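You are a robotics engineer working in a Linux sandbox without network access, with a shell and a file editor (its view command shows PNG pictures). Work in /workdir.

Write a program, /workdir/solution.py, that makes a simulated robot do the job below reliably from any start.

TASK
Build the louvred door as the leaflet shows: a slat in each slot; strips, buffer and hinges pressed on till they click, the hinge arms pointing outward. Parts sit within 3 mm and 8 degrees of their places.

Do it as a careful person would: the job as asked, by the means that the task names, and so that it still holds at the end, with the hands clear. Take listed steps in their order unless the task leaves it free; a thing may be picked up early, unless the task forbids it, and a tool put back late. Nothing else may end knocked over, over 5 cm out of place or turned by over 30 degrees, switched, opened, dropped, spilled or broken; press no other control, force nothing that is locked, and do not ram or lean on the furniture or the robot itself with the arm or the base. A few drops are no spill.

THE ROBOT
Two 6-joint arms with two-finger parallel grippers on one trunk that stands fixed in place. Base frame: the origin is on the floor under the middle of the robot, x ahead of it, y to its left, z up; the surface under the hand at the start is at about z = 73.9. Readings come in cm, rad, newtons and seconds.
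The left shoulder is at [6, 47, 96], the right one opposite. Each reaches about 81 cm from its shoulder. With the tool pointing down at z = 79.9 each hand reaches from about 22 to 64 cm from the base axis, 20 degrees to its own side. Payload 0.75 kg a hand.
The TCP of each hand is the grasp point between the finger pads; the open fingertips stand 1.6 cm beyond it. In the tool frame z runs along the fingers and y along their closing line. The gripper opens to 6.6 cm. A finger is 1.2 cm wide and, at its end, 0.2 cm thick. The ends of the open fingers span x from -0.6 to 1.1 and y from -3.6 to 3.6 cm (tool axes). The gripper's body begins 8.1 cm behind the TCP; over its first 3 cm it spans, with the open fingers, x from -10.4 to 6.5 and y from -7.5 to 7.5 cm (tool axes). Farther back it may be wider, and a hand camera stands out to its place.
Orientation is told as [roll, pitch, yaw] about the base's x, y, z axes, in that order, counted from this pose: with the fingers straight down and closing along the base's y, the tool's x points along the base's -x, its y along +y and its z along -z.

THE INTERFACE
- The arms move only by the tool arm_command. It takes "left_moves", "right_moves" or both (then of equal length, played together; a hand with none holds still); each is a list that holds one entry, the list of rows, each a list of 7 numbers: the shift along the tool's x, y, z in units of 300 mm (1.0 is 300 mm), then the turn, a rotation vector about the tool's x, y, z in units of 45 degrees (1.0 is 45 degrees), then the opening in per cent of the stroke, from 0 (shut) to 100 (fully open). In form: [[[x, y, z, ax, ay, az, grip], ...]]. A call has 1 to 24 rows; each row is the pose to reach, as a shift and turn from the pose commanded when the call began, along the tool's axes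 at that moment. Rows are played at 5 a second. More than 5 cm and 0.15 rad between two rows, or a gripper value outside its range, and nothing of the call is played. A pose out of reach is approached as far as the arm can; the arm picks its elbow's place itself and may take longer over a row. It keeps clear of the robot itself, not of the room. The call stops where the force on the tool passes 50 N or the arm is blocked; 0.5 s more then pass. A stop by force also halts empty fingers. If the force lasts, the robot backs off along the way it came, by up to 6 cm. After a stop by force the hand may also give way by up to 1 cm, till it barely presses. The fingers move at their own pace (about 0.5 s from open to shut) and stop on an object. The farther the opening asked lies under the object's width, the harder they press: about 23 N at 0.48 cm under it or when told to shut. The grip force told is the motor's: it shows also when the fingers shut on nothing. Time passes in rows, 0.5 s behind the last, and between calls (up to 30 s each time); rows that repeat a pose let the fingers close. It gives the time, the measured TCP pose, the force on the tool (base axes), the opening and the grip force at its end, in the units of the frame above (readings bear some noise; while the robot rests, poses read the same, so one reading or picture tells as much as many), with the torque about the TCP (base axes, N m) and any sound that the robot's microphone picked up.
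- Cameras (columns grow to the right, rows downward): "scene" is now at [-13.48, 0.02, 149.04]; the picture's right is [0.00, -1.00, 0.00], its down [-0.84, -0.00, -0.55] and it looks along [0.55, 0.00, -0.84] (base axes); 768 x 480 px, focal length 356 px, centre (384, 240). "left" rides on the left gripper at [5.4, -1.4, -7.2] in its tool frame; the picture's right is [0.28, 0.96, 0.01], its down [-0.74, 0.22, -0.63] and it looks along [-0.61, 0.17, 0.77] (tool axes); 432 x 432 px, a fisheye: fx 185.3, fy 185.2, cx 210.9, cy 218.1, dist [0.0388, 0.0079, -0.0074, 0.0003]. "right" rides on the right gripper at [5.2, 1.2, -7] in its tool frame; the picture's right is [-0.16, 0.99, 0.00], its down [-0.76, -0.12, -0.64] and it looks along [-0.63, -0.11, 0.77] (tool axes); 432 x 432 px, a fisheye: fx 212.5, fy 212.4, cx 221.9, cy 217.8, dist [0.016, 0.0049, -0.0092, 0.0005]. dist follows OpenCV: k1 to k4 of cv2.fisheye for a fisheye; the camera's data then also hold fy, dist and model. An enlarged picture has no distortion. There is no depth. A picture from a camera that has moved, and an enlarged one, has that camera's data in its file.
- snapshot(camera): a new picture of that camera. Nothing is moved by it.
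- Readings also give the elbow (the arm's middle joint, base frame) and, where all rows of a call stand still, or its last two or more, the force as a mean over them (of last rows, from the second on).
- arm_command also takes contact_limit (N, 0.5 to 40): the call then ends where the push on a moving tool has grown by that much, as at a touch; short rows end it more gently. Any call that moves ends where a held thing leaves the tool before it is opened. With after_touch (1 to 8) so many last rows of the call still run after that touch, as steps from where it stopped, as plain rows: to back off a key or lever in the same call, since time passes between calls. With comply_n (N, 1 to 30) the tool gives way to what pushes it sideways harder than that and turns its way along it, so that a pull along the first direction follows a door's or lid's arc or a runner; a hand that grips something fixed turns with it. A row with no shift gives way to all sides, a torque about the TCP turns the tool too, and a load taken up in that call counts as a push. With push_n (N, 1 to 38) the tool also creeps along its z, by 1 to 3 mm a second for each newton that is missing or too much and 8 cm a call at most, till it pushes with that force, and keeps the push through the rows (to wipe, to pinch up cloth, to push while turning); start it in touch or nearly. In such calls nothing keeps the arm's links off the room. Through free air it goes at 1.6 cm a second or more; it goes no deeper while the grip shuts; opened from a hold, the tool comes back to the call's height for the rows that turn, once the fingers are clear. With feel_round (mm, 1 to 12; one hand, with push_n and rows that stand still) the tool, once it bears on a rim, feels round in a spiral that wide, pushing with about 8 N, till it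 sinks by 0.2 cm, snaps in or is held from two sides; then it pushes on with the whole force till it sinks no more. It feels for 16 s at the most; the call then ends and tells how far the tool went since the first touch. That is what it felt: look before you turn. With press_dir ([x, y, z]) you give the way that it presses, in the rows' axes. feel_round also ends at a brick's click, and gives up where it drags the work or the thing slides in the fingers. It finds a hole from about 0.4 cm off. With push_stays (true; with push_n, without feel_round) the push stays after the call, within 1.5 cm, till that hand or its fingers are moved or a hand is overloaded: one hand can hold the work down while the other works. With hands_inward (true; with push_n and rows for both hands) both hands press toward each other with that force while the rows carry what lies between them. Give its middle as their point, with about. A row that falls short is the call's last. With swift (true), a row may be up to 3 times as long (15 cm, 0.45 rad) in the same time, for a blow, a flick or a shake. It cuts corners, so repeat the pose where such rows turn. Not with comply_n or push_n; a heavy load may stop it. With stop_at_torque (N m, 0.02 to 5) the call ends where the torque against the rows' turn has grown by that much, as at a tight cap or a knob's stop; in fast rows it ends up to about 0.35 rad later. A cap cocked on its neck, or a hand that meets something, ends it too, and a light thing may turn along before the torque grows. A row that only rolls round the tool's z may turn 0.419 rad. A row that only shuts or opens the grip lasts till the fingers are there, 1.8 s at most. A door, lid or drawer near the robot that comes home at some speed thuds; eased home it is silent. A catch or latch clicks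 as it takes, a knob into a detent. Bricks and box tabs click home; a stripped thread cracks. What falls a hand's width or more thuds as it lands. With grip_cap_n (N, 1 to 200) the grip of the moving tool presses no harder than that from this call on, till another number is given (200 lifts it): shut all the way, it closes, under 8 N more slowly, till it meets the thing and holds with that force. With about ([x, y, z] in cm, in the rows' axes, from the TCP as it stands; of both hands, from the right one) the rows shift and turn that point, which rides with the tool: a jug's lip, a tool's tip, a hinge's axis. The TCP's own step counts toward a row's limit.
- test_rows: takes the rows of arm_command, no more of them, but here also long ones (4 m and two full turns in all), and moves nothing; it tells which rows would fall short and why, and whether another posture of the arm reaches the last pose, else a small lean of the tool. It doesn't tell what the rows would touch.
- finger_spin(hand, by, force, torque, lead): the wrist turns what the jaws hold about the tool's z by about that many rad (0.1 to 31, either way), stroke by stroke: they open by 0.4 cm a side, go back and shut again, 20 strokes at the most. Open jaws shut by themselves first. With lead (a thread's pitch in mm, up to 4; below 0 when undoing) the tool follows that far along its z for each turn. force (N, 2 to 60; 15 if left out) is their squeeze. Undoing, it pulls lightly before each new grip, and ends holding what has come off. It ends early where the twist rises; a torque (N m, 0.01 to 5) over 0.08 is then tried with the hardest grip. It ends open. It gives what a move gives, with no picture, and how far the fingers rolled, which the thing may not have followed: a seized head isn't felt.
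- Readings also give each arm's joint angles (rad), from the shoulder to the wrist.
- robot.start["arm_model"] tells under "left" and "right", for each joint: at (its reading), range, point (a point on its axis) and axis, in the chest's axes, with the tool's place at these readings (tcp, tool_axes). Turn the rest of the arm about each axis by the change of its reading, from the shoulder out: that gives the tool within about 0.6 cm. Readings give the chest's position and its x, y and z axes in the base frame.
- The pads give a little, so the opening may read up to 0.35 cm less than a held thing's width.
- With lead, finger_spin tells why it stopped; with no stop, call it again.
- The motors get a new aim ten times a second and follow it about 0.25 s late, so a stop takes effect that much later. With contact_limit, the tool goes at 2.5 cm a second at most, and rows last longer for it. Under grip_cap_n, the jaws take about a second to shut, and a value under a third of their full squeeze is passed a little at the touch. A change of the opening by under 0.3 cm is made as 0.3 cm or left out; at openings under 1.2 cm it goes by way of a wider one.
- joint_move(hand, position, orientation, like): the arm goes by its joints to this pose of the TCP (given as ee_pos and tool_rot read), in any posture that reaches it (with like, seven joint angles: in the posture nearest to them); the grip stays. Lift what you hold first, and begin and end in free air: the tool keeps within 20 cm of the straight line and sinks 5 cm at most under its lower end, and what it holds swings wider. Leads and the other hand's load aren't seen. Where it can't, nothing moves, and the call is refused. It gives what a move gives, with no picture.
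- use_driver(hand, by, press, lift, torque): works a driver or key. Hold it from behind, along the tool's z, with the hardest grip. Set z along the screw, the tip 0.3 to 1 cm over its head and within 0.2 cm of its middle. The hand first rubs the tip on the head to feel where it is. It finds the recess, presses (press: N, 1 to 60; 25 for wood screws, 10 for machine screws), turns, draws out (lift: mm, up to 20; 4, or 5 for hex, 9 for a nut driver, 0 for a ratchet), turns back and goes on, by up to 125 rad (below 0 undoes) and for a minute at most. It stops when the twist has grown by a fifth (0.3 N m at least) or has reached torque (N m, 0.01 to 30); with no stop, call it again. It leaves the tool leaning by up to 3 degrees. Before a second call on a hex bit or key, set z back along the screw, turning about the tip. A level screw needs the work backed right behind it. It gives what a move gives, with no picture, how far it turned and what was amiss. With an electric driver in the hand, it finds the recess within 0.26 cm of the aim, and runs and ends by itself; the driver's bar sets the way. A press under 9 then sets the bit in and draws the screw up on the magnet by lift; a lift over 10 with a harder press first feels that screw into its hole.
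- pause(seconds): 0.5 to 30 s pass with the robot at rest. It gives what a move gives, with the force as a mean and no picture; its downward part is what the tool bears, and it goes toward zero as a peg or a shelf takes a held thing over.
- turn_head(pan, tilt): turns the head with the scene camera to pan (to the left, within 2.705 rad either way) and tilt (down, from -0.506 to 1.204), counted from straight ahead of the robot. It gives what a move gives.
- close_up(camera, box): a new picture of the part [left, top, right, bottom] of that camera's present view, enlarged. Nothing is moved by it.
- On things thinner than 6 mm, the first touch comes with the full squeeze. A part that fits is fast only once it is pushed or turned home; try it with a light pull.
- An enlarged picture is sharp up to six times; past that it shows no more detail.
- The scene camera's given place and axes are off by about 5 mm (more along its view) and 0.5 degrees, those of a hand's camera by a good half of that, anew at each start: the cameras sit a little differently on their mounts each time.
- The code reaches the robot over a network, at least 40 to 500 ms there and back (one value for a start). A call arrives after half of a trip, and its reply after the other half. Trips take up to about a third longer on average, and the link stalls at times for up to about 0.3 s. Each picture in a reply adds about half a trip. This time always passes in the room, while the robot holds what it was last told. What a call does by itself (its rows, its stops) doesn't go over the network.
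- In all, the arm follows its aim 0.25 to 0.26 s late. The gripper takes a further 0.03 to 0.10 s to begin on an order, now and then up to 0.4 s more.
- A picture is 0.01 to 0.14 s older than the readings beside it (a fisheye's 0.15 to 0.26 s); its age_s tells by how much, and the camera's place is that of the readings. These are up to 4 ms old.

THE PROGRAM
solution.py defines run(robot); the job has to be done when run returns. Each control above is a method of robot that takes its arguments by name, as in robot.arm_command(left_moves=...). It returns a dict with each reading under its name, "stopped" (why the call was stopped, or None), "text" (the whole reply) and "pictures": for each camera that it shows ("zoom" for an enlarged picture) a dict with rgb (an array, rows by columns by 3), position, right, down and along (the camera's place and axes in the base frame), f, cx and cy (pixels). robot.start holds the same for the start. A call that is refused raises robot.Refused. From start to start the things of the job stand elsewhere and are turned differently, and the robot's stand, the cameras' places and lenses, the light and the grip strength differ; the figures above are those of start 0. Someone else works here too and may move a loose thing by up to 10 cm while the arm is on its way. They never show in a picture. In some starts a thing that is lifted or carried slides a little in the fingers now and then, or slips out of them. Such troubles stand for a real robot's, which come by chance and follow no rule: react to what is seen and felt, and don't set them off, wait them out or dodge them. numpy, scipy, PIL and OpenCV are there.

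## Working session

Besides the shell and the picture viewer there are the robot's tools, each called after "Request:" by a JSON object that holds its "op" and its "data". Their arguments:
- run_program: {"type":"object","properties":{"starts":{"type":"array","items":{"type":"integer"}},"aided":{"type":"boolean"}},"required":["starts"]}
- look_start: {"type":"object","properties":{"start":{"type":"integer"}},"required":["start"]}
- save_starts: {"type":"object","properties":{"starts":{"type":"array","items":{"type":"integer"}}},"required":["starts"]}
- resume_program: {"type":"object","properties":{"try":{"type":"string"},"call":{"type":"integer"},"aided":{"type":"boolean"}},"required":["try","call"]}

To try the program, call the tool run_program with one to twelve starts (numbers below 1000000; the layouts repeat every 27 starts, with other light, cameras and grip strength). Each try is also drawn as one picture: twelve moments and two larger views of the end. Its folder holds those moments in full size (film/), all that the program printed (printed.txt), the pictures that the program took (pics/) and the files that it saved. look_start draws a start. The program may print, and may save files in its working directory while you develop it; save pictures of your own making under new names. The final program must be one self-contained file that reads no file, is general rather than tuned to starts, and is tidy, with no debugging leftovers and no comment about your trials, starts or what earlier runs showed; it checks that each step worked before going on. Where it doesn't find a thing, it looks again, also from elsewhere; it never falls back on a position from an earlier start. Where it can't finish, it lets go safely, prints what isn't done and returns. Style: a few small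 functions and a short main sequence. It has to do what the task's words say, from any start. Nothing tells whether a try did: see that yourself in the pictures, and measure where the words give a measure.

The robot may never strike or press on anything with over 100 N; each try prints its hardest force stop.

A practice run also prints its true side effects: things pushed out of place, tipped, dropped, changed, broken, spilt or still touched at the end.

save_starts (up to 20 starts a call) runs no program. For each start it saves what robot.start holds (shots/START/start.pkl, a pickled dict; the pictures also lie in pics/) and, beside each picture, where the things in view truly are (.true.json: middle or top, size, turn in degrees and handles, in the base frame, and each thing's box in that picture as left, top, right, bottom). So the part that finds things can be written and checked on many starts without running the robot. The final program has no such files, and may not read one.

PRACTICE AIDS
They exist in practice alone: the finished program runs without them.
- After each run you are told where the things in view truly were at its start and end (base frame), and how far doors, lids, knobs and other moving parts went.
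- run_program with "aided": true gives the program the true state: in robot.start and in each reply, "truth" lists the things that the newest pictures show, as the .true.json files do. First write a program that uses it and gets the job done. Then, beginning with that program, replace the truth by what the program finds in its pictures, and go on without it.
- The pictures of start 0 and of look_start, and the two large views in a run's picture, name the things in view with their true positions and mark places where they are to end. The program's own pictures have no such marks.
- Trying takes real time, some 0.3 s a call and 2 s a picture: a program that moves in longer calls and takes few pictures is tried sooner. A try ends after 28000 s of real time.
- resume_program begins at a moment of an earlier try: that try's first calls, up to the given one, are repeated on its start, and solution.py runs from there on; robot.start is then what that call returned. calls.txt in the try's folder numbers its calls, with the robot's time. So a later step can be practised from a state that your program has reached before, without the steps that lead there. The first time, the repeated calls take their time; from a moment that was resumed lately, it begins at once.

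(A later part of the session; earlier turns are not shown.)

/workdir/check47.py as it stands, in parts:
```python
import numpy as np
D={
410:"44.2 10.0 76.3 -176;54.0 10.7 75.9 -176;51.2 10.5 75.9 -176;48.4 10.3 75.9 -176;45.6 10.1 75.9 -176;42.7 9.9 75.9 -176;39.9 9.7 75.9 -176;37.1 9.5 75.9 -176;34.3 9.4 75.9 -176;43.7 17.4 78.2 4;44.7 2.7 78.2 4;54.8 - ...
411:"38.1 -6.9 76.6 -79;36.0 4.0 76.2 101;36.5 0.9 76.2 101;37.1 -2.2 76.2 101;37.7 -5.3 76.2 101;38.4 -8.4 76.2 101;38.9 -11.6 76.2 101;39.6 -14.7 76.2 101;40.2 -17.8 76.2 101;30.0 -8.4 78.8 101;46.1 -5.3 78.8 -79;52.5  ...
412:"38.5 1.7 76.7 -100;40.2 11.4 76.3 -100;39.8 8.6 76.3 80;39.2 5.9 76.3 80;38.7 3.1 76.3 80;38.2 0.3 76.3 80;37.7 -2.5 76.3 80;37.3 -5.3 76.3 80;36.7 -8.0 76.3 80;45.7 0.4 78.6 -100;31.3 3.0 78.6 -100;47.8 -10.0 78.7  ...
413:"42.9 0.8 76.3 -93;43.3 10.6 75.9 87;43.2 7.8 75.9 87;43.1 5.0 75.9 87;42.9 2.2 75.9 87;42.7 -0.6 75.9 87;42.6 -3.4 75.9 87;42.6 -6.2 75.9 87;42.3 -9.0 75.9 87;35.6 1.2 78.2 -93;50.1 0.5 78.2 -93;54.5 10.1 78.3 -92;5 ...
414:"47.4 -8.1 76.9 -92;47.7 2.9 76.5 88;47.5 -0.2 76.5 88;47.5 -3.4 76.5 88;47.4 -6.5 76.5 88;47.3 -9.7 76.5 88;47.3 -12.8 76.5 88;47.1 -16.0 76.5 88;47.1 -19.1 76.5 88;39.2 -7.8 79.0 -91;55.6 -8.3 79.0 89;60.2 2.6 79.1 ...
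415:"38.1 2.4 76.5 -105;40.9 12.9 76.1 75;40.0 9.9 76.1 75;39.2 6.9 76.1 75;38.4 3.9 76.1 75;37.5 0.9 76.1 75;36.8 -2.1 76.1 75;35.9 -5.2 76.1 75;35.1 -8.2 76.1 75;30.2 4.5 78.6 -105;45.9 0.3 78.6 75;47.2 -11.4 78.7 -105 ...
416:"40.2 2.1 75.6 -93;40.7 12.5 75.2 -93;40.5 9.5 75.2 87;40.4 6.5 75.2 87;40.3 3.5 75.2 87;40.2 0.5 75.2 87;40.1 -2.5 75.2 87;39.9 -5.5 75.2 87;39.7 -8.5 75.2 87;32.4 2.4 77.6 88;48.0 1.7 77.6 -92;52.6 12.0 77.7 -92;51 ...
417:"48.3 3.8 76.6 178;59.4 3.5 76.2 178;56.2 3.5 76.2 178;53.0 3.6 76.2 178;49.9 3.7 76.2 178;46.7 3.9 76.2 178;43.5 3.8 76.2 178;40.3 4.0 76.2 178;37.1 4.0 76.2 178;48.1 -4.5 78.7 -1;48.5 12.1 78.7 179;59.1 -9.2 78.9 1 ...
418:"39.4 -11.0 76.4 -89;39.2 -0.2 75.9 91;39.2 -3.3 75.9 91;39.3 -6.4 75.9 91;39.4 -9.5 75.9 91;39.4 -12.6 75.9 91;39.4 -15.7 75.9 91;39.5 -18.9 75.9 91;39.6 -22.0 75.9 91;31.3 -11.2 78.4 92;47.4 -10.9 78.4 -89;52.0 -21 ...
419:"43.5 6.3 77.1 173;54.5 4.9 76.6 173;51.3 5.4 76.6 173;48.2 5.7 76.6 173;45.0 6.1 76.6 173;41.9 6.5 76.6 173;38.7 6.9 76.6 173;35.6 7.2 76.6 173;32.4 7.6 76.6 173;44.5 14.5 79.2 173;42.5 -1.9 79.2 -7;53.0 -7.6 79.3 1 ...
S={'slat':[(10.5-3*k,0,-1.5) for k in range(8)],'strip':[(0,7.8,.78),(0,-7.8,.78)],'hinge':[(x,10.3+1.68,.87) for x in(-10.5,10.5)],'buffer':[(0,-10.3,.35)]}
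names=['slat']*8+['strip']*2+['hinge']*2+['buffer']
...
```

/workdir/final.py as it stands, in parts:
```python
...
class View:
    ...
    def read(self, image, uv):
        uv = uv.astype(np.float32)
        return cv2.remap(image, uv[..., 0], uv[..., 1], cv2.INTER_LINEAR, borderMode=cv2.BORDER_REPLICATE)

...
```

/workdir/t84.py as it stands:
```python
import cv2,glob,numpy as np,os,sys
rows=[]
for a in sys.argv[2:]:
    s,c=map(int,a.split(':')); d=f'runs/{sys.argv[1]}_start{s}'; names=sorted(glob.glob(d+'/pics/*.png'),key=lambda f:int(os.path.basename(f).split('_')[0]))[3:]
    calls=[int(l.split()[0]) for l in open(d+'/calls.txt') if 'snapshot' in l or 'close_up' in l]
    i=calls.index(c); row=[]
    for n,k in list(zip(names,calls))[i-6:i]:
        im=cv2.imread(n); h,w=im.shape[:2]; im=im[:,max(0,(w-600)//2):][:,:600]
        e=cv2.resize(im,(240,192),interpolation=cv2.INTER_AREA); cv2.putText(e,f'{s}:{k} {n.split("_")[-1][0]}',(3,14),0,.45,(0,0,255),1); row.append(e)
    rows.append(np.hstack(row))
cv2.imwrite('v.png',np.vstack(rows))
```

Request:
{"op": "run_program", "data": {"starts": [440,441,442,443,444,445,446,447,448]}}

```text
start 440: the program ran to its end; ended at 1973 s after 1191 calls; force stops 0; side effects: none; picture: runs/052_start440/film.png
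truly, at the start (base frame, cm): door frame middle [41.6, -1.0, 76.3], turned -91.0 degrees; louvre slat middle [54.0, 43.2, 76.5], turned -164.0 degrees; louvre slat middle [54.8, 40.4, 76.5], turned -164.0 degrees; louvre slat middle [55.5, 37.7, 76.5], turned -164.0 degrees; louvre slat middle [56.2, 35.0, 76.5], turned -164.0 degrees; louvre slat middle [57.0, 32.3, 76.5], turned -164.0 degrees; louvre slat middle [56.3, 29.2, 76.5], turned -165.0 degrees; louvre slat middle [58.5, 26.9, 76.5], turned -164.0 degrees; louvre slat middle [59.2, 24.2, 76.5], turned -164.0 degrees; cover strip middle [60.2, -19.3, 75.0], turned -87.0 degrees; cover strip middle [42.0, -28.6, 75.0], turned 178.0 degrees; door hinge middle [47.3, -42.7, 76.1], turned 44.0 degrees; door hinge middle [42.5, -42.5, 75.6], turned -87.0 degrees; door buffer middle [52.1, -24.5, 75.0], turned -154.0 degrees; hinge holder middle [44.3, -37.9, 75.0], turned -90.0 degrees; slat rack middle [56.6, 33.7, 75.2], turned -75.0 degrees
truly, at the end (base frame, cm): door frame middle [41.4, 0.4, 76.3], turned -88.0 degrees; louvre slat middle [41.1, 10.1, 75.9], turned 92.0 degrees; louvre slat middle [41.2, 7.3, 75.9], turned 92.0 degrees; louvre slat middle [41.4, 4.5, 75.9], turned 92.0 degrees; louvre slat middle [41.4, 1.7, 75.9], turned 92.0 degrees; louvre slat middle [41.4, -1.1, 75.9], turned 92.0 degrees; louvre slat middle [41.5, -3.9, 75.9], turned 92.0 degrees; louvre slat middle [41.6, -6.7, 75.9], turned 92.0 degrees; louvre slat middle [41.8, -9.5, 75.9], turned 92.0 degrees; cover strip middle [34.1, 0.1, 78.2], turned -88.0 degrees; cover strip middle [48.7, 0.6, 78.2], turned 92.0 degrees; door hinge middle [52.9, -9.1, 78.3], turned -89.0 degrees; door hinge middle [52.3, 10.5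, 78.3], turned -89.0 degrees; door buffer middle [31.8, 0.1, 77.7], turned 21.0 degrees; plinth clip middle [39.7, -73.7, 76.3], turned -97.0 degrees; hinge holder middle [44.3, -37.7, 75.0], turned -91.0 degrees
The door is built.

start 441: the program ran to its end; ended at 1655 s after 1084 calls; force stops 0; side effects: none; picture: runs/052_start441/film.png
truly, at the start (base frame, cm): door frame middle [47.0, -8.0, 76.9], turned -92.0 degrees; louvre slat middle [52.6, 39.2, 77.1], turned 114.0 degrees; louvre slat middle [51.7, 36.2, 77.1], turned 114.0 degrees; louvre slat middle [50.7, 33.2, 77.1], turned 114.0 degrees; louvre slat middle [49.8, 30.2, 77.1], turned 114.0 degrees; louvre slat middle [48.9, 27.2, 77.1], turned 114.0 degrees; louvre slat middle [48.0, 24.2, 77.1], turned 114.0 degrees; louvre slat middle [47.1, 21.2, 77.1], turned 114.0 degrees; louvre slat middle [46.1, 18.2, 77.1], turned 114.0 degrees; cover strip middle [48.4, -31.1, 75.4], turned 6.0 degrees; cover strip middle [55.1, -35.9, 75.4], turned 2.0 degrees; door hinge middle [60.3, -51.6, 76.0], turned -91.0 degrees; door hinge middle [39.6, -52.2, 76.7], turned 19.0 degrees; door buffer middle [48.8, -53.2, 75.4], turned -118.0 degrees; slat rack middle [49.4, 28.7, 75.6], turned -107.0 degrees; hinge holder middle [49.0, -44.2, 75.5], turned -92.0 degrees
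truly, at the end (base frame, cm): door frame middle [47.2, -7.8, 76.9], turned -91.0 degrees; louvre slat middle [47.4, 3.2, 76.5], turned 89.0 degrees; louvre slat middle [47.4, 0.0, 76.5], turned 89.0 degrees; louvre slat middle [47.4, -3.1, 76.5], turned 89.0 degrees; louvre slat middle [47.2, -6.3, 76.5], turned 89.0 degrees; louvre slat middle [47.1, -9.4, 76.5], turned 89.0 degrees; louvre slat middle [47.1, -12.5, 76.5], turned 89.0 degrees; louvre slat middle [47.0, -15.7, 76.5], turned 89.0 degrees; louvre slat middle [46.9, -18.8, 76.5], turned 89.0 degrees; cover strip middle [39.0, -7.6, 79.0], turned -91.0 degrees; cover strip middle [55.4, -8.0, 79.0], turned 89.0 degrees; door hinge middle [60.0, 2.9, 79.1], turned -91.0 degrees; door hinge middle [59.4, -19.1, 79.1], turned -91.0 degrees; door buffer middle [36.4, -7.5, 78.5], turned 79.0 degrees; corner post middle [40.0, 75.3, 82.1], turned -88.0 degrees; corner post middle [45.9, 75.5, 82.1], turned -88.0 degrees
The door is built.

start 442: the program ran to its end; ended at 2143 s after 1268 calls; force stops 0; side effects: none; picture: runs/052_start442/film.png
truly, at the start (base frame, cm): door frame middle [42.2, 2.1, 76.5], turned -88.0 degrees; louvre slat middle [36.7, 46.5, 76.7], turned 167.0 degrees; louvre slat middle [37.2, 43.1, 76.7], turned 168.0 degrees; louvre slat middle [36.6, 40.1, 76.7], turned 168.0 degrees; louvre slat middle [35.9, 37.0, 76.7], turned 168.0 degrees; louvre slat middle [35.2, 34.0, 76.7], turned 168.0 degrees; louvre slat middle [34.5, 30.9, 76.7], turned 168.0 degrees; louvre slat middle [33.8, 27.9, 76.7], turned 168.0 degrees; louvre slat middle [33.1, 24.8, 76.7], turned 168.0 degrees; cover strip middle [49.7, -22.8, 75.0], turned -177.0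 degrees; cover strip middle [47.9, -28.3, 75.0], turned 10.0 degrees; door hinge middle [66.8, -39.1, 76.3], turned -117.0 degrees; door hinge middle [27.9, -23.5, 76.3], turned 104.0 degrees; slat rack middle [35.5, 35.5, 75.2], turned -103.0 degrees; leaflet middle [72.4, 6.1, 87.2], turned -83.0 degrees; hinge holder middle [44.0, -39.4, 77.8], turned 102.0 degrees
truly, at the end (base frame, cm): door frame middle [39.5, 0.6, 76.5], turned -100.0 degrees; louvre slat middle [41.2, 11.3, 76.1], turned -100.0 degrees; louvre slat middle [40.8, 8.2, 76.1], turned -100.0 degrees; louvre slat middle [40.2, 5.2, 76.1], turned 80.0 degrees; louvre slat middle [39.8, 2.1, 76.1], turned 80.0 degrees; louvre slat middle [39.1, -1.0, 76.1], turned 80.0 degrees; louvre slat middle [38.7, -4.1, 76.1], turned 80.0 degrees; louvre slat middle [38.2, -7.2, 76.1], turned 80.0 degrees; louvre slat middle [37.6, -10.3, 76.1], turned 80.0 degrees; cover strip middle [47.5, -0.8, 78.6], turned -100.0 degrees; cover strip middle [31.5, 1.9, 78.6], turned 80.0 degrees; door hinge middle [49.9, -12.4, 78.7], turned -101.0 degrees; door hinge middle [53.6, 9.3, 78.7], turned -98.0 degrees; door buffer middle [28.9, 2.4, 78.1], turned 129.0 degrees; cupboard top middle [34.9, 65.9, 77.4], turned -175.0 degrees; board rest middle [34.8, 61.6, 74.8], turned -83.0 degrees
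The door is built.

start 443: the program ran to its end; ended at 2151 s after 1158 calls; force stops 0; side effects: none; picture: runs/052_start443/film.png
truly, at the start (base frame, cm): door frame middle [40.0, 1.6, 75.6], turned -93.0 degrees; louvre slat middle [43.0, 47.3, 75.8], turned 67.0 degrees; louvre slat middle [41.9, 44.6, 75.8], turned 67.0 degrees; louvre slat middle [40.7, 41.8, 75.8], turned 67.0 degrees; louvre slat middle [39.5, 39.0, 75.8], turned 67.0 degrees; louvre slat middle [38.4, 36.3, 75.8], turned 67.0 degrees; louvre slat middle [37.2, 33.5, 75.8], turned 67.0 degrees; louvre slat middle [36.0, 30.7, 75.8], turned 67.0 degrees; louvre slat middle [34.9, 28.0, 75.8], turned 67.0 degrees; cover strip middle [44.7, -19.3, 74.2], turned 2.0 degrees; cover strip middle [51.7, -24.4, 74.2], turned -176.0 degrees; door hinge middle [37.5, -38.5, 75.4], turned -63.0 degrees; door hinge middle [63.3, -35.1, 75.4], turned -147.0 degrees; door buffer middle [24.5, -21.9, 74.2], turned -125.0 degrees; slat rack middle [38.9, 37.6, 74.4], turned -113.0 degrees; hinge holder middle [39.7, -32.8, 74.2], turned -90.0 degrees
truly, at the end (base frame, cm): door frame middle [40.1, 2.0, 75.6], turned -92.0 degrees; louvre slat middle [40.4, 12.5, 75.2], turned -92.0 degrees; louvre slat middle [40.4, 9.5, 75.2], turned 88.0 degrees; louvre slat middle [40.2, 6.5, 75.2], turned 88.0 degrees; louvre slat middle [40.2, 3.5, 75.2], turned 88.0 degrees; louvre slat middle [40.0, 0.5, 75.2], turned 88.0 degrees; louvre slat middle [39.9, -2.5, 75.2], turned 88.0 degrees; louvre slat middle [39.8, -5.5, 75.2], turned 88.0 degrees; louvre slat middle [39.7, -8.5, 75.2], turned 88.0 degrees; cover strip middle [32.3, 2.3, 77.6], turned 88.0 degrees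; cover strip middle [47.9, 1.7, 77.6], turned -92.0 degrees; door hinge middle [52.4, 12.1, 77.7], turned -92.0 degrees; door hinge middle [51.6, -8.9, 77.7], turned -92.0 degrees; door buffer middle [29.8, 2.4, 77.1], turned -134.0 degrees; slat rack middle [39.1, 38.0, 74.4], turned -113.0 degrees; cupboard top middle [41.0, 70.6, 76.6], turned 173.0 degrees
The door is built.

start 444: the program ran to its end; ended at 1388 s after 870 calls; force stops 0; side effects: none; picture: runs/052_start444/film.png
truly, at the start (base frame, cm): door frame middle [48.0, 3.8, 76.6], turned 178.0 degrees; louvre slat middle [48.6, 50.4, 76.8], turned 97.0 degrees; louvre slat middle [48.6, 47.2, 76.8], turned 97.0 degrees; louvre slat middle [48.5, 44.0, 76.8], turned 97.0 degrees; louvre slat middle [48.5, 40.8, 76.8], turned 97.0 degrees; louvre slat middle [48.5, 37.6, 76.8], turned 97.0 degrees; louvre slat middle [48.4, 34.5, 76.8], turned 97.0 degrees; louvre slat middle [48.4, 31.3, 76.8], turned 97.0 degrees; louvre slat middle [48.3, 28.1, 76.8], turned 97.0 degrees; cover strip middle [70.3, -20.3, 75.1], turned 89.0 degrees; cover strip middle [51.0, -23.4, 75.1], turned 3.0 degrees; door hinge middle [34.8, -29.7, 75.8], turned 8.0 degrees; door hinge middle [44.8, -42.6, 76.5], turned -1.0 degrees; door buffer middle [54.3, -16.1, 75.1], turned -109.0 degrees; hinge holder middle [52.0, -33.7, 75.2], turned -83.0 degrees; slat rack middle [48.5, 39.2, 75.3], turned -91.0 degrees
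truly, at the end (base frame, cm): door frame middle [48.1, 4.1, 76.6], turned 179.0 degrees; louvre slat middle [59.2, 3.8, 76.2], turned 179.0 degrees; louvre slat middle [56.0, 3.9, 76.2], turned 179.0 degrees; louvre slat middle [52.8, 4.0, 76.2], turned 179.0 degrees; louvre slat middle [49.6, 4.1, 76.2], turned 179.0 degrees; louvre slat middle [46.4, 4.1, 76.2], turned 179.0 degrees; louvre slat middle [43.3, 4.3, 76.2], turned 179.0 degrees; louvre slat middle [40.1, 4.3, 76.2], turned 179.0 degrees; louvre slat middle [36.9, 4.3, 76.2], turned 179.0 degrees; cover strip middle [47.9, -4.2, 78.7], turned -1.0 degrees; cover strip middle [48.3, 12.3, 78.7], turned 179.0 degrees; door hinge middle [58.9, -8.8, 78.9], turned 179.0 degrees; door hinge middle [36.7, -8.3, 78.9], turned 179.0 degrees; door buffer middle [48.3, 15.0, 78.3], turned -49.0 degrees; cupboard top middle [39.2, 67.5, 77.5], turned -177.0 degrees; board rest middle [40.1, 64.2, 75.0], turned -84.0 degrees
The door is built.

start 445: the program ran to its end; ended at 1719 s after 1076 calls; force stops 0; side effects: none; picture: runs/052_start445/film.png
truly, at the start (base frame, cm): door frame middle [39.4, -11.1, 76.4], turned -89.0 degrees; louvre slat middle [31.2, 36.5, 76.6], turned 101.0 degrees; louvre slat middle [31.8, 33.5, 76.6], turned 101.0 degrees; louvre slat middle [32.4, 30.4, 76.6], turned 101.0 degrees; louvre slat middle [33.0, 27.4, 76.6], turned 101.0 degrees; louvre slat middle [33.6, 24.3, 76.6], turned 101.0 degrees; louvre slat middle [34.2, 21.3, 76.6], turned 101.0 degrees; louvre slat middle [34.8, 18.2, 76.6], turned 101.0 degrees; louvre slat middle [35.4, 15.2, 76.6], turned 101.0 degrees; cover strip middle [40.8, -34.2, 74.9], turned 11.0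 degrees; cover strip middle [42.1, -40.1, 74.9], turned 8.0 degrees; door hinge middle [49.0, -55.9, 76.2], turned 4.0 degrees; door hinge middle [68.0, -34.5, 76.2], turned -106.0 degrees; door buffer middle [70.5, -27.2, 74.9], turned -73.0 degrees; hinge holder middle [41.7, -47.6, 75.0], turned -86.0 degrees; slat rack middle [33.3, 25.9, 75.1], turned -79.0 degrees
truly, at the end (base frame, cm): door frame middle [39.5, -10.8, 76.4], turned -89.0 degrees; louvre slat middle [39.4, 0.0, 75.9], turned 91.0 degrees; louvre slat middle [39.4, -3.1, 75.9], turned 91.0 degrees; louvre slat middle [39.5, -6.2, 75.9], turned 91.0 degrees; louvre slat middle [39.4, -9.3, 75.9], turned 91.0 degrees; louvre slat middle [39.5, -12.4, 75.9], turned 91.0 degrees; louvre slat middle [39.7, -15.5, 75.9], turned 91.0 degrees; louvre slat middle [39.6, -18.7, 75.9], turned 91.0 degrees; louvre slat middle [39.7, -21.8, 75.9], turned 91.0 degrees; cover strip middle [31.5, -11.0, 78.4], turned 92.0 degrees; cover strip middle [47.6, -10.7, 78.4], turned -89.0 degrees; door hinge middle [52.2, -21.4, 78.6], turned -89.0 degrees; door hinge middle [51.7, 0.3, 78.6], turned -89.0 degrees; door buffer middle [28.9, -11.1, 78.0], turned 53.0 degrees; corner post middle [26.6, 69.0, 81.8], turned -79.0 degrees; corner post middle [32.5, 70.1, 81.8], turned -79.0 degrees
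The door is built.

start 446: the program ran to its end; ended at 1433 s after 914 calls; force stops 0; side effects: none; picture: runs/052_start446/film.png
truly, at the start (base frame, cm): door frame middle [40.7, 7.0, 77.1], turned 174.0 degrees; louvre slat middle [49.5, 44.6, 77.3], turned 85.0 degrees; louvre slat middle [49.2, 41.4, 77.3], turned 85.0 degrees; louvre slat middle [48.9, 38.2, 77.3], turned 85.0 degrees; louvre slat middle [48.6, 35.1, 77.3], turned 85.0 degrees; louvre slat middle [48.3, 31.9, 77.3], turned 85.0 degrees; louvre slat middle [48.0, 28.8, 77.3], turned 85.0 degrees; louvre slat middle [47.7, 25.6, 77.3], turned 85.0 degrees; louvre slat middle [47.5, 22.4, 77.3], turned 85.0 degrees; cover strip middle [62.1, -9.9, 75.6], turned 85.0 degrees; cover strip middle [41.1, -18.7, 75.6], turned -18.0 degrees; door hinge middle [60.1, -32.8, 76.9], turned -94.0 degrees; door hinge middle [63.6, -42.0, 76.9], turned -54.0 degrees; door buffer middle [28.4, -24.2, 75.6], turned -56.0 degrees; slat rack middle [48.5, 33.5, 75.8], turned -95.0 degrees; hinge holder middle [40.7, -33.9, 75.6], turned 84.0 degrees
truly, at the end (base frame, cm): door frame middle [42.8, 6.2, 77.1], turned 174.0 degrees; louvre slat middle [53.8, 5.0, 76.6], turned 174.0 degrees; louvre slat middle [50.6, 5.4, 76.6], turned 174.0 degrees; louvre slat middle [47.5, 5.7, 76.6], turned 174.0 degrees; louvre slat middle [44.3, 6.0, 76.6], turned 174.0 degrees; louvre slat middle [41.2, 6.3, 76.6], turned 174.0 degrees; louvre slat middle [38.0, 6.8, 76.6], turned 174.0 degrees; louvre slat middle [34.9, 7.1, 76.6], turned 174.0 degrees; louvre slat middle [31.7, 7.4, 76.6], turned 174.0 degrees; cover strip middle [41.9, -2.0, 79.2], turned -6.0 degrees;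 cover strip middle [43.7, 14.4, 79.2], turned 174.0 degrees; door hinge middle [52.5, -7.6, 79.3], turned 174.0 degrees; door hinge middle [30.4, -5.2, 79.3], turned 174.0 degrees; door buffer middle [44.0, 17.0, 78.7], turned -103.0 degrees; plinth clip middle [40.8, -70.8, 76.9], turned -96.0 degrees; hinge holder middle [40.7, -33.9, 75.6], turned 84.0 degrees
The door is built.

start 447: the program ran to its end; ended at 1634 s after 972 calls; force stops 0; side effects: none; picture: runs/052_start447/film.png
truly, at the start (base frame, cm): door frame middle [43.6, 1.0, 75.2], turned -172.0 degrees; louvre slat middle [48.1, 45.5, 75.4], turned 0.0 degrees; louvre slat middle [48.1, 42.6, 75.4], turned 0.0 degrees; louvre slat middle [48.1, 39.7, 75.4], turned 0.0 degrees; louvre slat middle [48.1, 36.8, 75.4], turned 0.0 degrees; louvre slat middle [48.1, 33.9, 75.4], turned 0.0 degrees; louvre slat middle [48.1, 31.0, 75.4], turned 0.0 degrees; louvre slat middle [48.1, 28.1, 75.4], turned 0.0 degrees; louvre slat middle [48.1, 25.2, 75.4], turned 0.0 degrees; cover strip middle [43.2, -19.3, 73.8], turned 5.0 degrees; cover strip middle [48.7, -26.2, 73.8], turned 3.0 degrees; door hinge middle [26.0, -35.3, 74.3], turned 43.0 degrees; door hinge middle [41.1, -44.1, 75.0], turned 121.0 degrees; door buffer middle [60.4, -34.9, 73.8], turned -119.0 degrees; slat rack middle [48.1, 35.3, 74.0], turned -90.0 degrees; leaflet middle [75.7, 6.0, 87.4], turned -96.0 degrees
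truly, at the end (base frame, cm): door frame middle [42.4, -2.0, 75.2], turned -160.0 degrees; louvre slat middle [51.9, 1.4, 74.8], turned -160.0 degrees; louvre slat middle [49.2, 0.4, 74.8], turned -160.0 degrees; louvre slat middle [46.5, -0.6, 74.8], turned -160.0 degrees; louvre slat middle [43.7, -1.5, 74.8], turned -160.0 degrees; louvre slat middle [41.0, -2.5, 74.8], turned -160.0 degrees; louvre slat middle [38.3, -3.6, 74.8], turned -160.0 degrees; louvre slat middle [35.6, -4.6, 74.8], turned -160.0 degrees; louvre slat middle [32.9, -5.5, 74.8], turned -160.0 degrees; cover strip middle [39.9, 5.0, 77.1], turned 20.0 degrees; cover strip middle [45.0, -9.1, 77.1], turned 20.0 degrees; door hinge middle [55.9, -9.5, 77.3], turned -160.0 degrees; door hinge middle [36.8, -16.3, 77.3], turned -160.0 degrees; door buffer middle [39.1, 7.3, 76.7], turned 82.0 degrees; plinth clip middle [41.3, -71.5, 75.2], turned -96.0 degrees
The door is built.

start 448: the program ran to its end; ended at 1995 s after 1118 calls; force stops 0; side effects: none; picture: runs/052_start448/film.png
truly, at the start (base frame, cm): door frame middle [41.1, 10.6, 75.8], turned -84.0 degrees; louvre slat middle [32.6, 53.8, 76.0], turned 96.0 degrees; louvre slat middle [34.2, 51.3, 76.0], turned 96.0 degrees; louvre slat middle [35.7, 48.7, 76.0], turned 96.0 degrees; louvre slat middle [37.2, 46.2, 76.0], turned 96.0 degrees; louvre slat middle [38.7, 43.6, 76.0], turned 96.0 degrees; louvre slat middle [40.2, 41.1, 76.0], turned 96.0 degrees; louvre slat middle [41.7, 38.5, 76.0], turned 96.0 degrees; louvre slat middle [43.3, 36.0, 76.0], turned 96.0 degrees; cover strip middle [47.1, -9.4, 74.5], turned 7.0 degrees; cover strip middle [47.3, -16.7, 74.5], turned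 3.0 degrees; door hinge middle [69.5, -27.9, 75.7], turned 129.0 degrees; door hinge middle [35.2, -34.3, 75.0], turned 96.0 degrees; door buffer middle [52.1, -34.6, 74.4], turned 62.0 degrees; slat rack middle [37.9, 44.9, 74.6], turned -59.0 degrees; hinge holder middle [44.1, -25.9, 74.5], turned 101.0 degrees
truly, at the end (base frame, cm): door frame middle [41.3, 10.8, 75.8], turned -84.0 degrees; louvre slat middle [40.1, 21.1, 75.5], turned -84.0 degrees; louvre slat middle [40.5, 18.2, 75.5], turned -84.0 degrees; louvre slat middle [40.8, 15.2, 75.5], turned -84.0 degrees; louvre slat middle [41.2, 12.3, 75.5], turned 96.0 degrees; louvre slat middle [41.4, 9.3, 75.5], turned 96.0 degrees; louvre slat middle [41.8, 6.4, 75.5], turned 96.0 degrees; louvre slat middle [42.0, 3.4, 75.5], turned 96.0 degrees; louvre slat middle [42.3, 0.5, 75.5], turned 96.0 degrees; cover strip middle [33.6, 10.0, 77.8], turned 96.0 degrees; cover strip middle [49.0, 11.7, 77.8], turned 96.0 degrees; door hinge middle [54.2, 1.8, 78.0], turned -84.0 degrees; door hinge middle [51.9, 22.4, 78.0], turned -84.0 degrees; door buffer middle [31.1, 9.7, 77.4], turned -31.0 degrees; slat rack middle [38.0, 44.8, 74.6], turned -59.0 degrees; cupboard top middle [36.7, 75.6, 76.9], turned -174.0 degrees
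The door is built.
```

```bash
cd /workdir; cmp solution.py bak/final_051.py && echo same; ls -d runs/05*; ls runs/052_start440 runs/052_start440/pics | head -8; du -sh runs; ls check5*.py t8[345].py
```

```text
same
runs/050_start424
runs/051_start430
runs/051_start431
runs/051_start432
runs/051_start433
runs/051_start434
runs/051_start435
runs/051_start436
runs/051_start437
runs/051_start438
runs/051_start439
runs/052_start440
runs/052_start441
runs/052_start442
runs/052_start443
runs/052_start444
runs/052_start445
runs/052_start446
runs/052_start447
runs/052_start448
runs/052_start440:
calls.txt
film
film.png
pics
printed.txt
solution.py

8.4G	runs
check51.py
t83.py
t84.py
t85.py
```

```bash
cd /workdir; python - <<'EOF'
s=open('check47.py').read()
tail=s[s.index("S={'slat'"):]
open('check52.py','w').write('''import numpy as np
D={
440:"41.4 0.4 76.3 -88;41.1 10.1 75.9 92;41.2 7.3 75.9 92;41.4 4.5 75.9 92;41.4 1.7 75.9 92;41.4 -1.1 75.9 92;41.5 -3.9 75.9 92;41.6 -6.7 75.9 92;41.8 -9.5 75.9 92;34.1 0.1 78.2 -88;48.7 0.6 78.2 92;52.9 -9.1 78.3 -89;52.3 10.5 78.3 -89;31.8 0.1 77.7 0",
441:"47.2 -7.8 76.9 -91;47.4 3.2 76.5 89;47.4 0.0 76.5 89;47.4 -3.1 76.5 89;47.2 -6.3 76.5 89;47.1 -9.4 76.5 89;47.1 -12.5 76.5 89;47.0 -15.7 76.5 89;46.9 -18.8 76.5 89;39.0 -7.6 79.0 -91;55.4 -8.0 79.0 89;60.0 2.9 79.1 -91;59.4 -19.1 79.1 -91;36.4 -7.5 78.5 0",
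442:"39.5 0.6 76.5 -100;41.2 11.3 76.1 -100;40.8 8.2 76.1 -100;40.2 5.2 76.1 80;39.8 2.1 76.1 80;39.1 -1.0 76.1 80;38.7 -4.1 76.1 80;38.2 -7.2 76.1 80;37.6 -10.3 76.1 80;47.5 -0.8 78.6 -100;31.5 1.9 78.6 80;49.9 -12.4 78.7 -101;53.6 9.3 78.7 -98;28.9 2.4 78.1 0",
443:"40.1 2.0 75.6 -92;40.4 12.5 75.2 -92;40.4 9.5 75.2 88;40.2 6.5 75.2 88;40.2 3.5 75.2 88;40.0 0.5 75.2 88;39.9 -2.5 75.2 88;39.8 -5.5 75.2 88;39.7 -8.5 75.2 88;32.3 2.3 77.6 88;47.9 1.7 77.6 -92;52.4 12.1 77.7 -92;51.6 -8.9 77.7 -92;29.8 2.4 77.1 0",
444:"48.1 4.1 76.6 179;59.2 3.8 76.2 179;56.0 3.9 76.2 179;52.8 4.0 76.2 179;49.6 4.1 76.2 179;46.4 4.1 76.2 179;43.3 4.3 76.2 179;40.1 4.3 76.2 179;36.9 4.3 76.2 179;47.9 -4.2 78.7 -1;48.3 12.3 78.7 179;58.9 -8.8 78.9 179;36.7 -8.3 78.9 179;48.3 15.0 78.3 0",
445:"39.5 -10.8 76.4 -89;39.4 0.0 75.9 91;39.4 -3.1 75.9 91;39.5 -6.2 75.9 91;39.4 -9.3 75.9 91;39.5 -12.4 75.9 91;39.7 -15.5 75.9 91;39.6 -18.7 75.9 91;39.7 -21.8 75.9 91;31.5 -11.0 78.4 92;47.6 -10.7 78.4 -89;52.2 -21.4 78.6 -89;51.7 0.3 78.6 -89;28.9 -11.1 78.0 0",
446:"42.8 6.2 77.1 174;53.8 5.0 76.6 174;50.6 5.4 76.6 174;47.5 5.7 76.6 174;44.3 6.0 76.6 174;41.2 6.3 76.6 174;38.0 6.8 76.6 174;34.9 7.1 76.6 174;31.7 7.4 76.6 174;41.9 -2.0 79.2 -6;43.7 14.4 79.2 174;52.5 -7.6 79.3 174;30.4 -5.2 79.3 174;44.0 17.0 78.7 0",
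447:"42.4 -2.0 75.2 -160;51.9 1.4 74.8 -160;49.2 0.4 74.8 -160;46.5 -0.6 74.8 -160;43.7 -1.5 74.8 -160;41.0 -2.5 74.8 -160;38.3 -3.6 74.8 -160;35.6 -4.6 74.8 -160;32.9 -5.5 74.8 -160;39.9 5.0 77.1 20;45.0 -9.1 77.1 20;55.9 -9.5 77.3 -160;36.8 -16.3 77.3 -160;39.1 7.3 76.7 0",
448:"41.3 10.8 75.8 -84;40.1 21.1 75.5 -84;40.5 18.2 75.5 -84;40.8 15.2 75.5 -84;41.2 12.3 75.5 96;41.4 9.3 75.5 96;41.8 6.4 75.5 96;42.0 3.4 75.5 96;42.3 0.5 75.5 96;33.6 10.0 77.8 96;49.0 11.7 77.8 96;54.2 1.8 78.0 -84;51.9 22.4 78.0 -84;31.1 9.7 77.4 0"}
'''+tail)
EOF
python check52.py; python t83.py 052 440 441 442 443 444 445 446 447 448
```

```text
440 seats 13 {'slat': 2.1, 'strip': 0.8, 'hinge': 1.3, 'buffer': 0.6} mm; yaw 1.0
441 seats 13 {'slat': 1.5, 'strip': 0.7, 'hinge': 1.8, 'buffer': 1.1} mm; yaw 0
442 seats 13 {'slat': 2.3, 'strip': 1.2, 'hinge': 1.4, 'buffer': 0.7} mm; yaw 2.0
443 seats 13 {'slat': 1.2, 'strip': 0.3, 'hinge': 1.2, 'buffer': 0.6} mm; yaw 0
444 seats 13 {'slat': 1.4, 'strip': 1.0, 'hinge': 1.7, 'buffer': 0.7} mm; yaw 0
445 seats 13 {'slat': 2.3, 'strip': 1.3, 'hinge': 1.2, 'buffer': 1.5} mm; yaw 1.0
446 seats 13 {'slat': 2.2, 'strip': 0.4, 'hinge': 0.5, 'buffer': 0.8} mm; yaw 0
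447 seats 13 {'slat': 1.7, 'strip': 0.9, 'hinge': 1.7, 'buffer': 0.9} mm; yaw 0
448 seats 13 {'slat': 1.2, 'strip': 1.2, 'hinge': 1.8, 'buffer': 1.2} mm; yaw 0
440 360 357 ['4', '51', '959']
441 326 323 ['4', '52']
442 376 373 ['4', '52', '661', '886', '1121']
443 367 364 ['4', '51', '296', '891']
444 263 260 ['4', '52']
445 326 323 ['4', '52']
446 297 294 ['4', '53', '74', '723']
447 308 305 ['4', '52', '849']
448 350 347 ['4', '52', '632']
```

View /workdir/v.png

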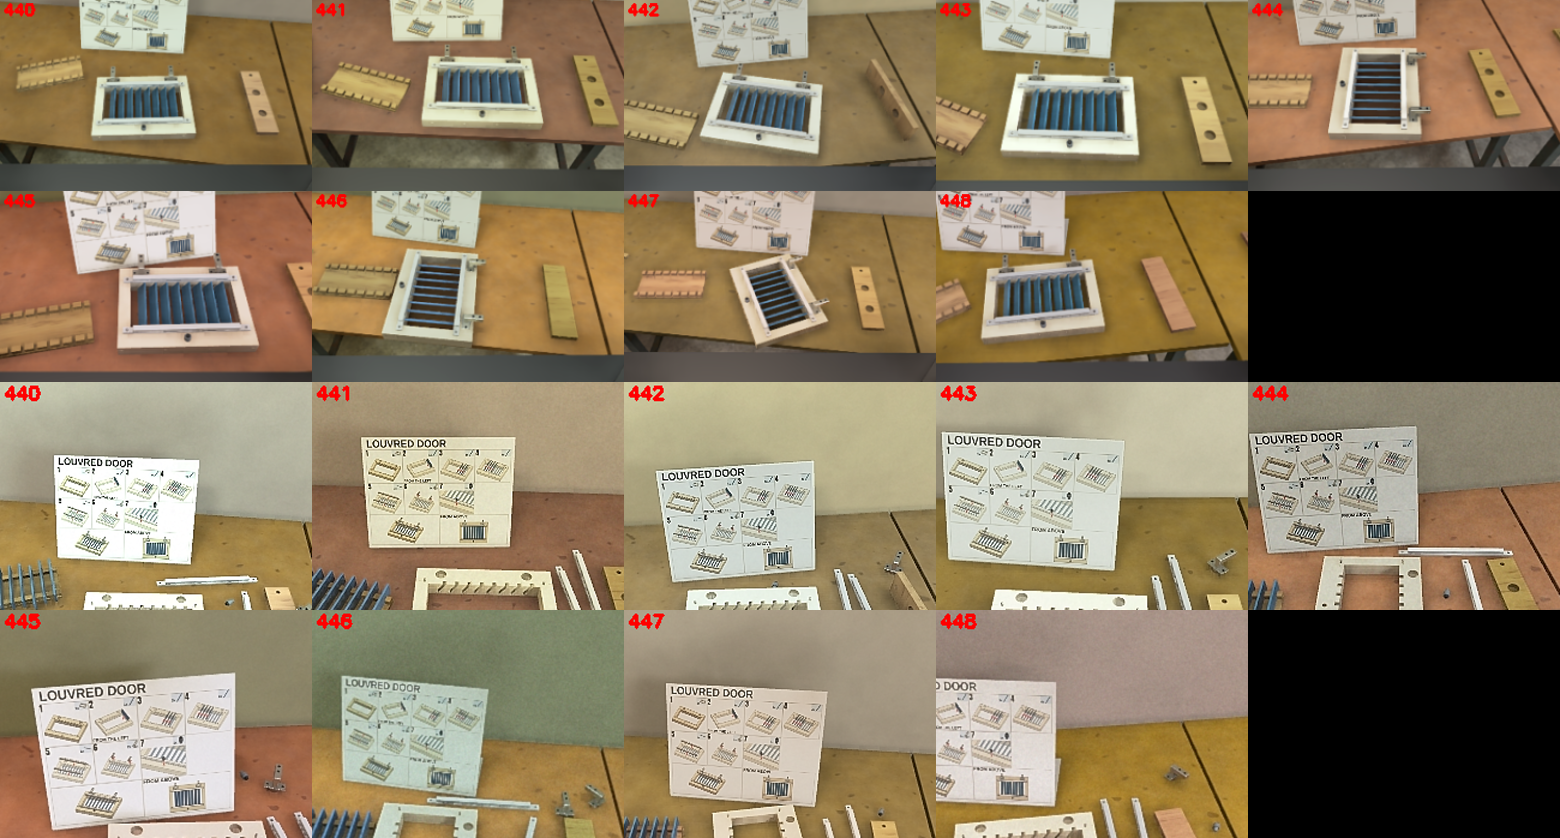

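View /workdir/a.png

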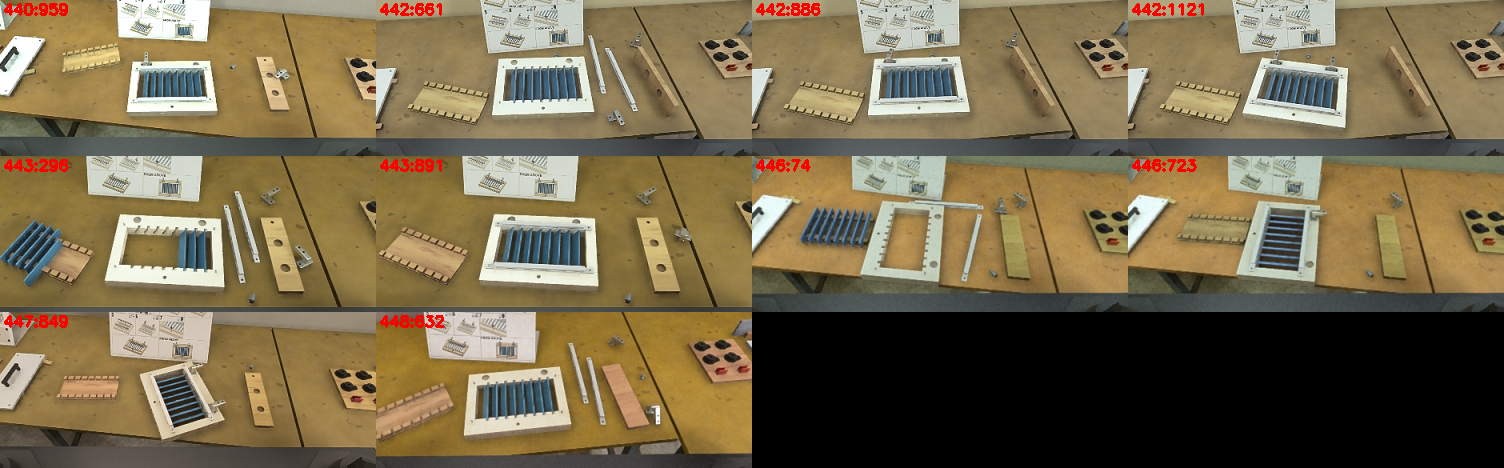

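```bash
cd /workdir && python t84.py 052 440:959 442:661 442:886 442:1121 443:296 && cp v.png a.png && python t84.py 052 443:891 446:723 447:849 448:632; for p in 440:959 442:661 442:886 442:1121 443:296 443:891 446:723 447:849 448:632; do s=${p%:*}; c=${p#*:}; printf "$p  "; awk -v c=$c '$1>c-30 && $1<=c {printf "%s", substr($4,1,1)}' runs/052_start$s/calls.txt; echo; done
```

```text
440:959  aaaaapspscaaaaaaaaaaacapsapsas
442:661  caaapspscaaaacaapsapsaaapscaas
442:886  pspscaaaaaaaaaaaaaapspscaaaaas
442:1121  aaaacapsaaapsaaaapscaaaaaaaaas
443:296  caaapspscaaaapscaaaaaapscaaaas
443:891  aaaaaaaacapsapsaapscaaaaaaaaas
446:723  scaaaapspscaaaaaaaaacapsaapsas
447:849  aaaaacaapsaapsaaapscaaaaaaaaas
448:632  caaapspscaaaacaapsapsaapscaaas
```

View /workdir/a.png

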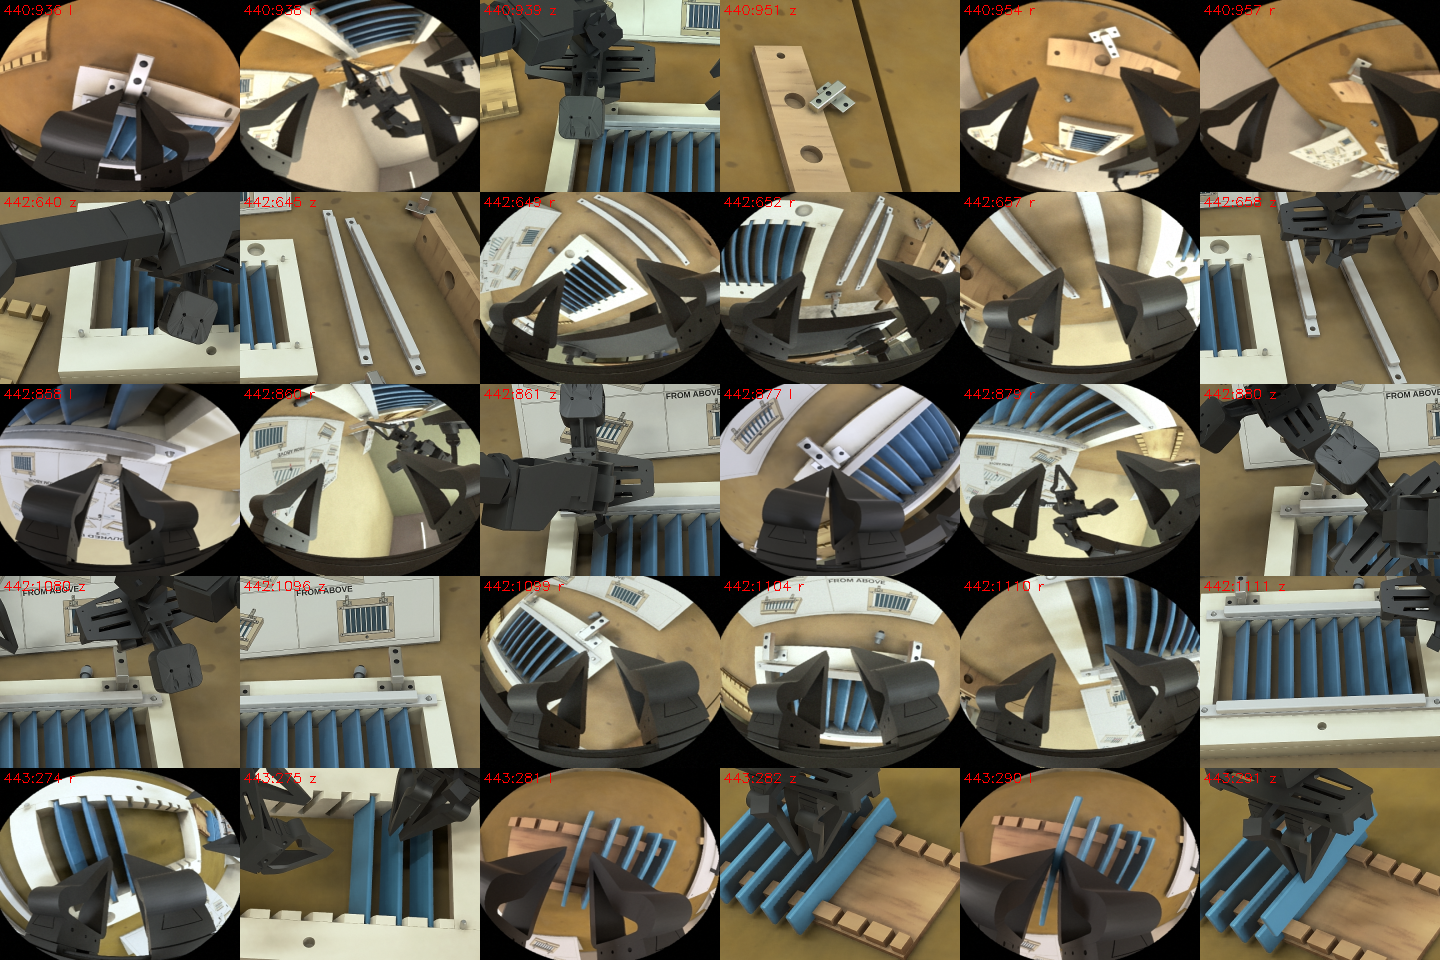

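View /workdir/v.png

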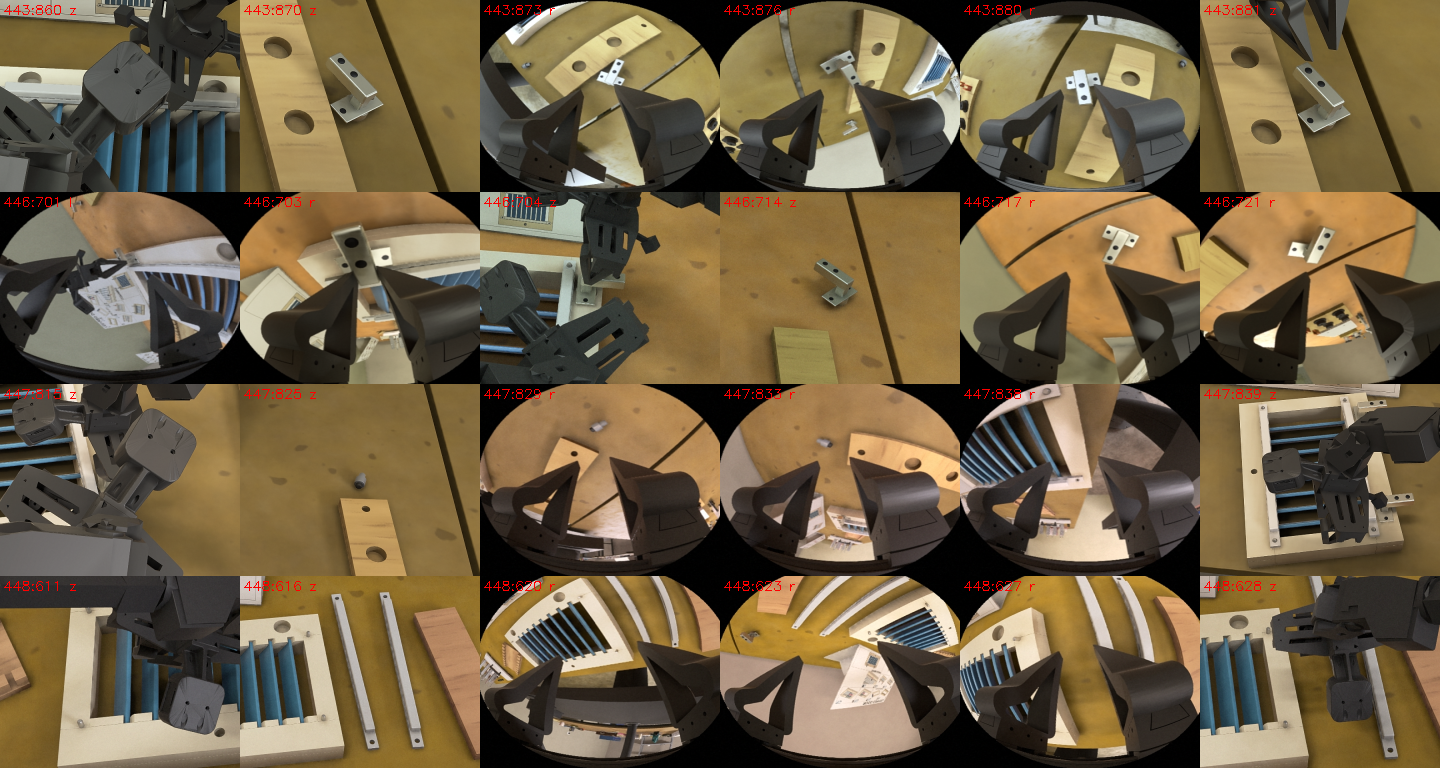

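Request:
{"op": "save_starts", "data": {"starts": [440,446]}}

```text
shots/440: start.pkl, pics/000_scene.true.json, pics/000_right.true.json, pics/000_left.true.json
shots/446: start.pkl, pics/000_scene.true.json, pics/000_right.true.json, pics/000_left.true.json
```

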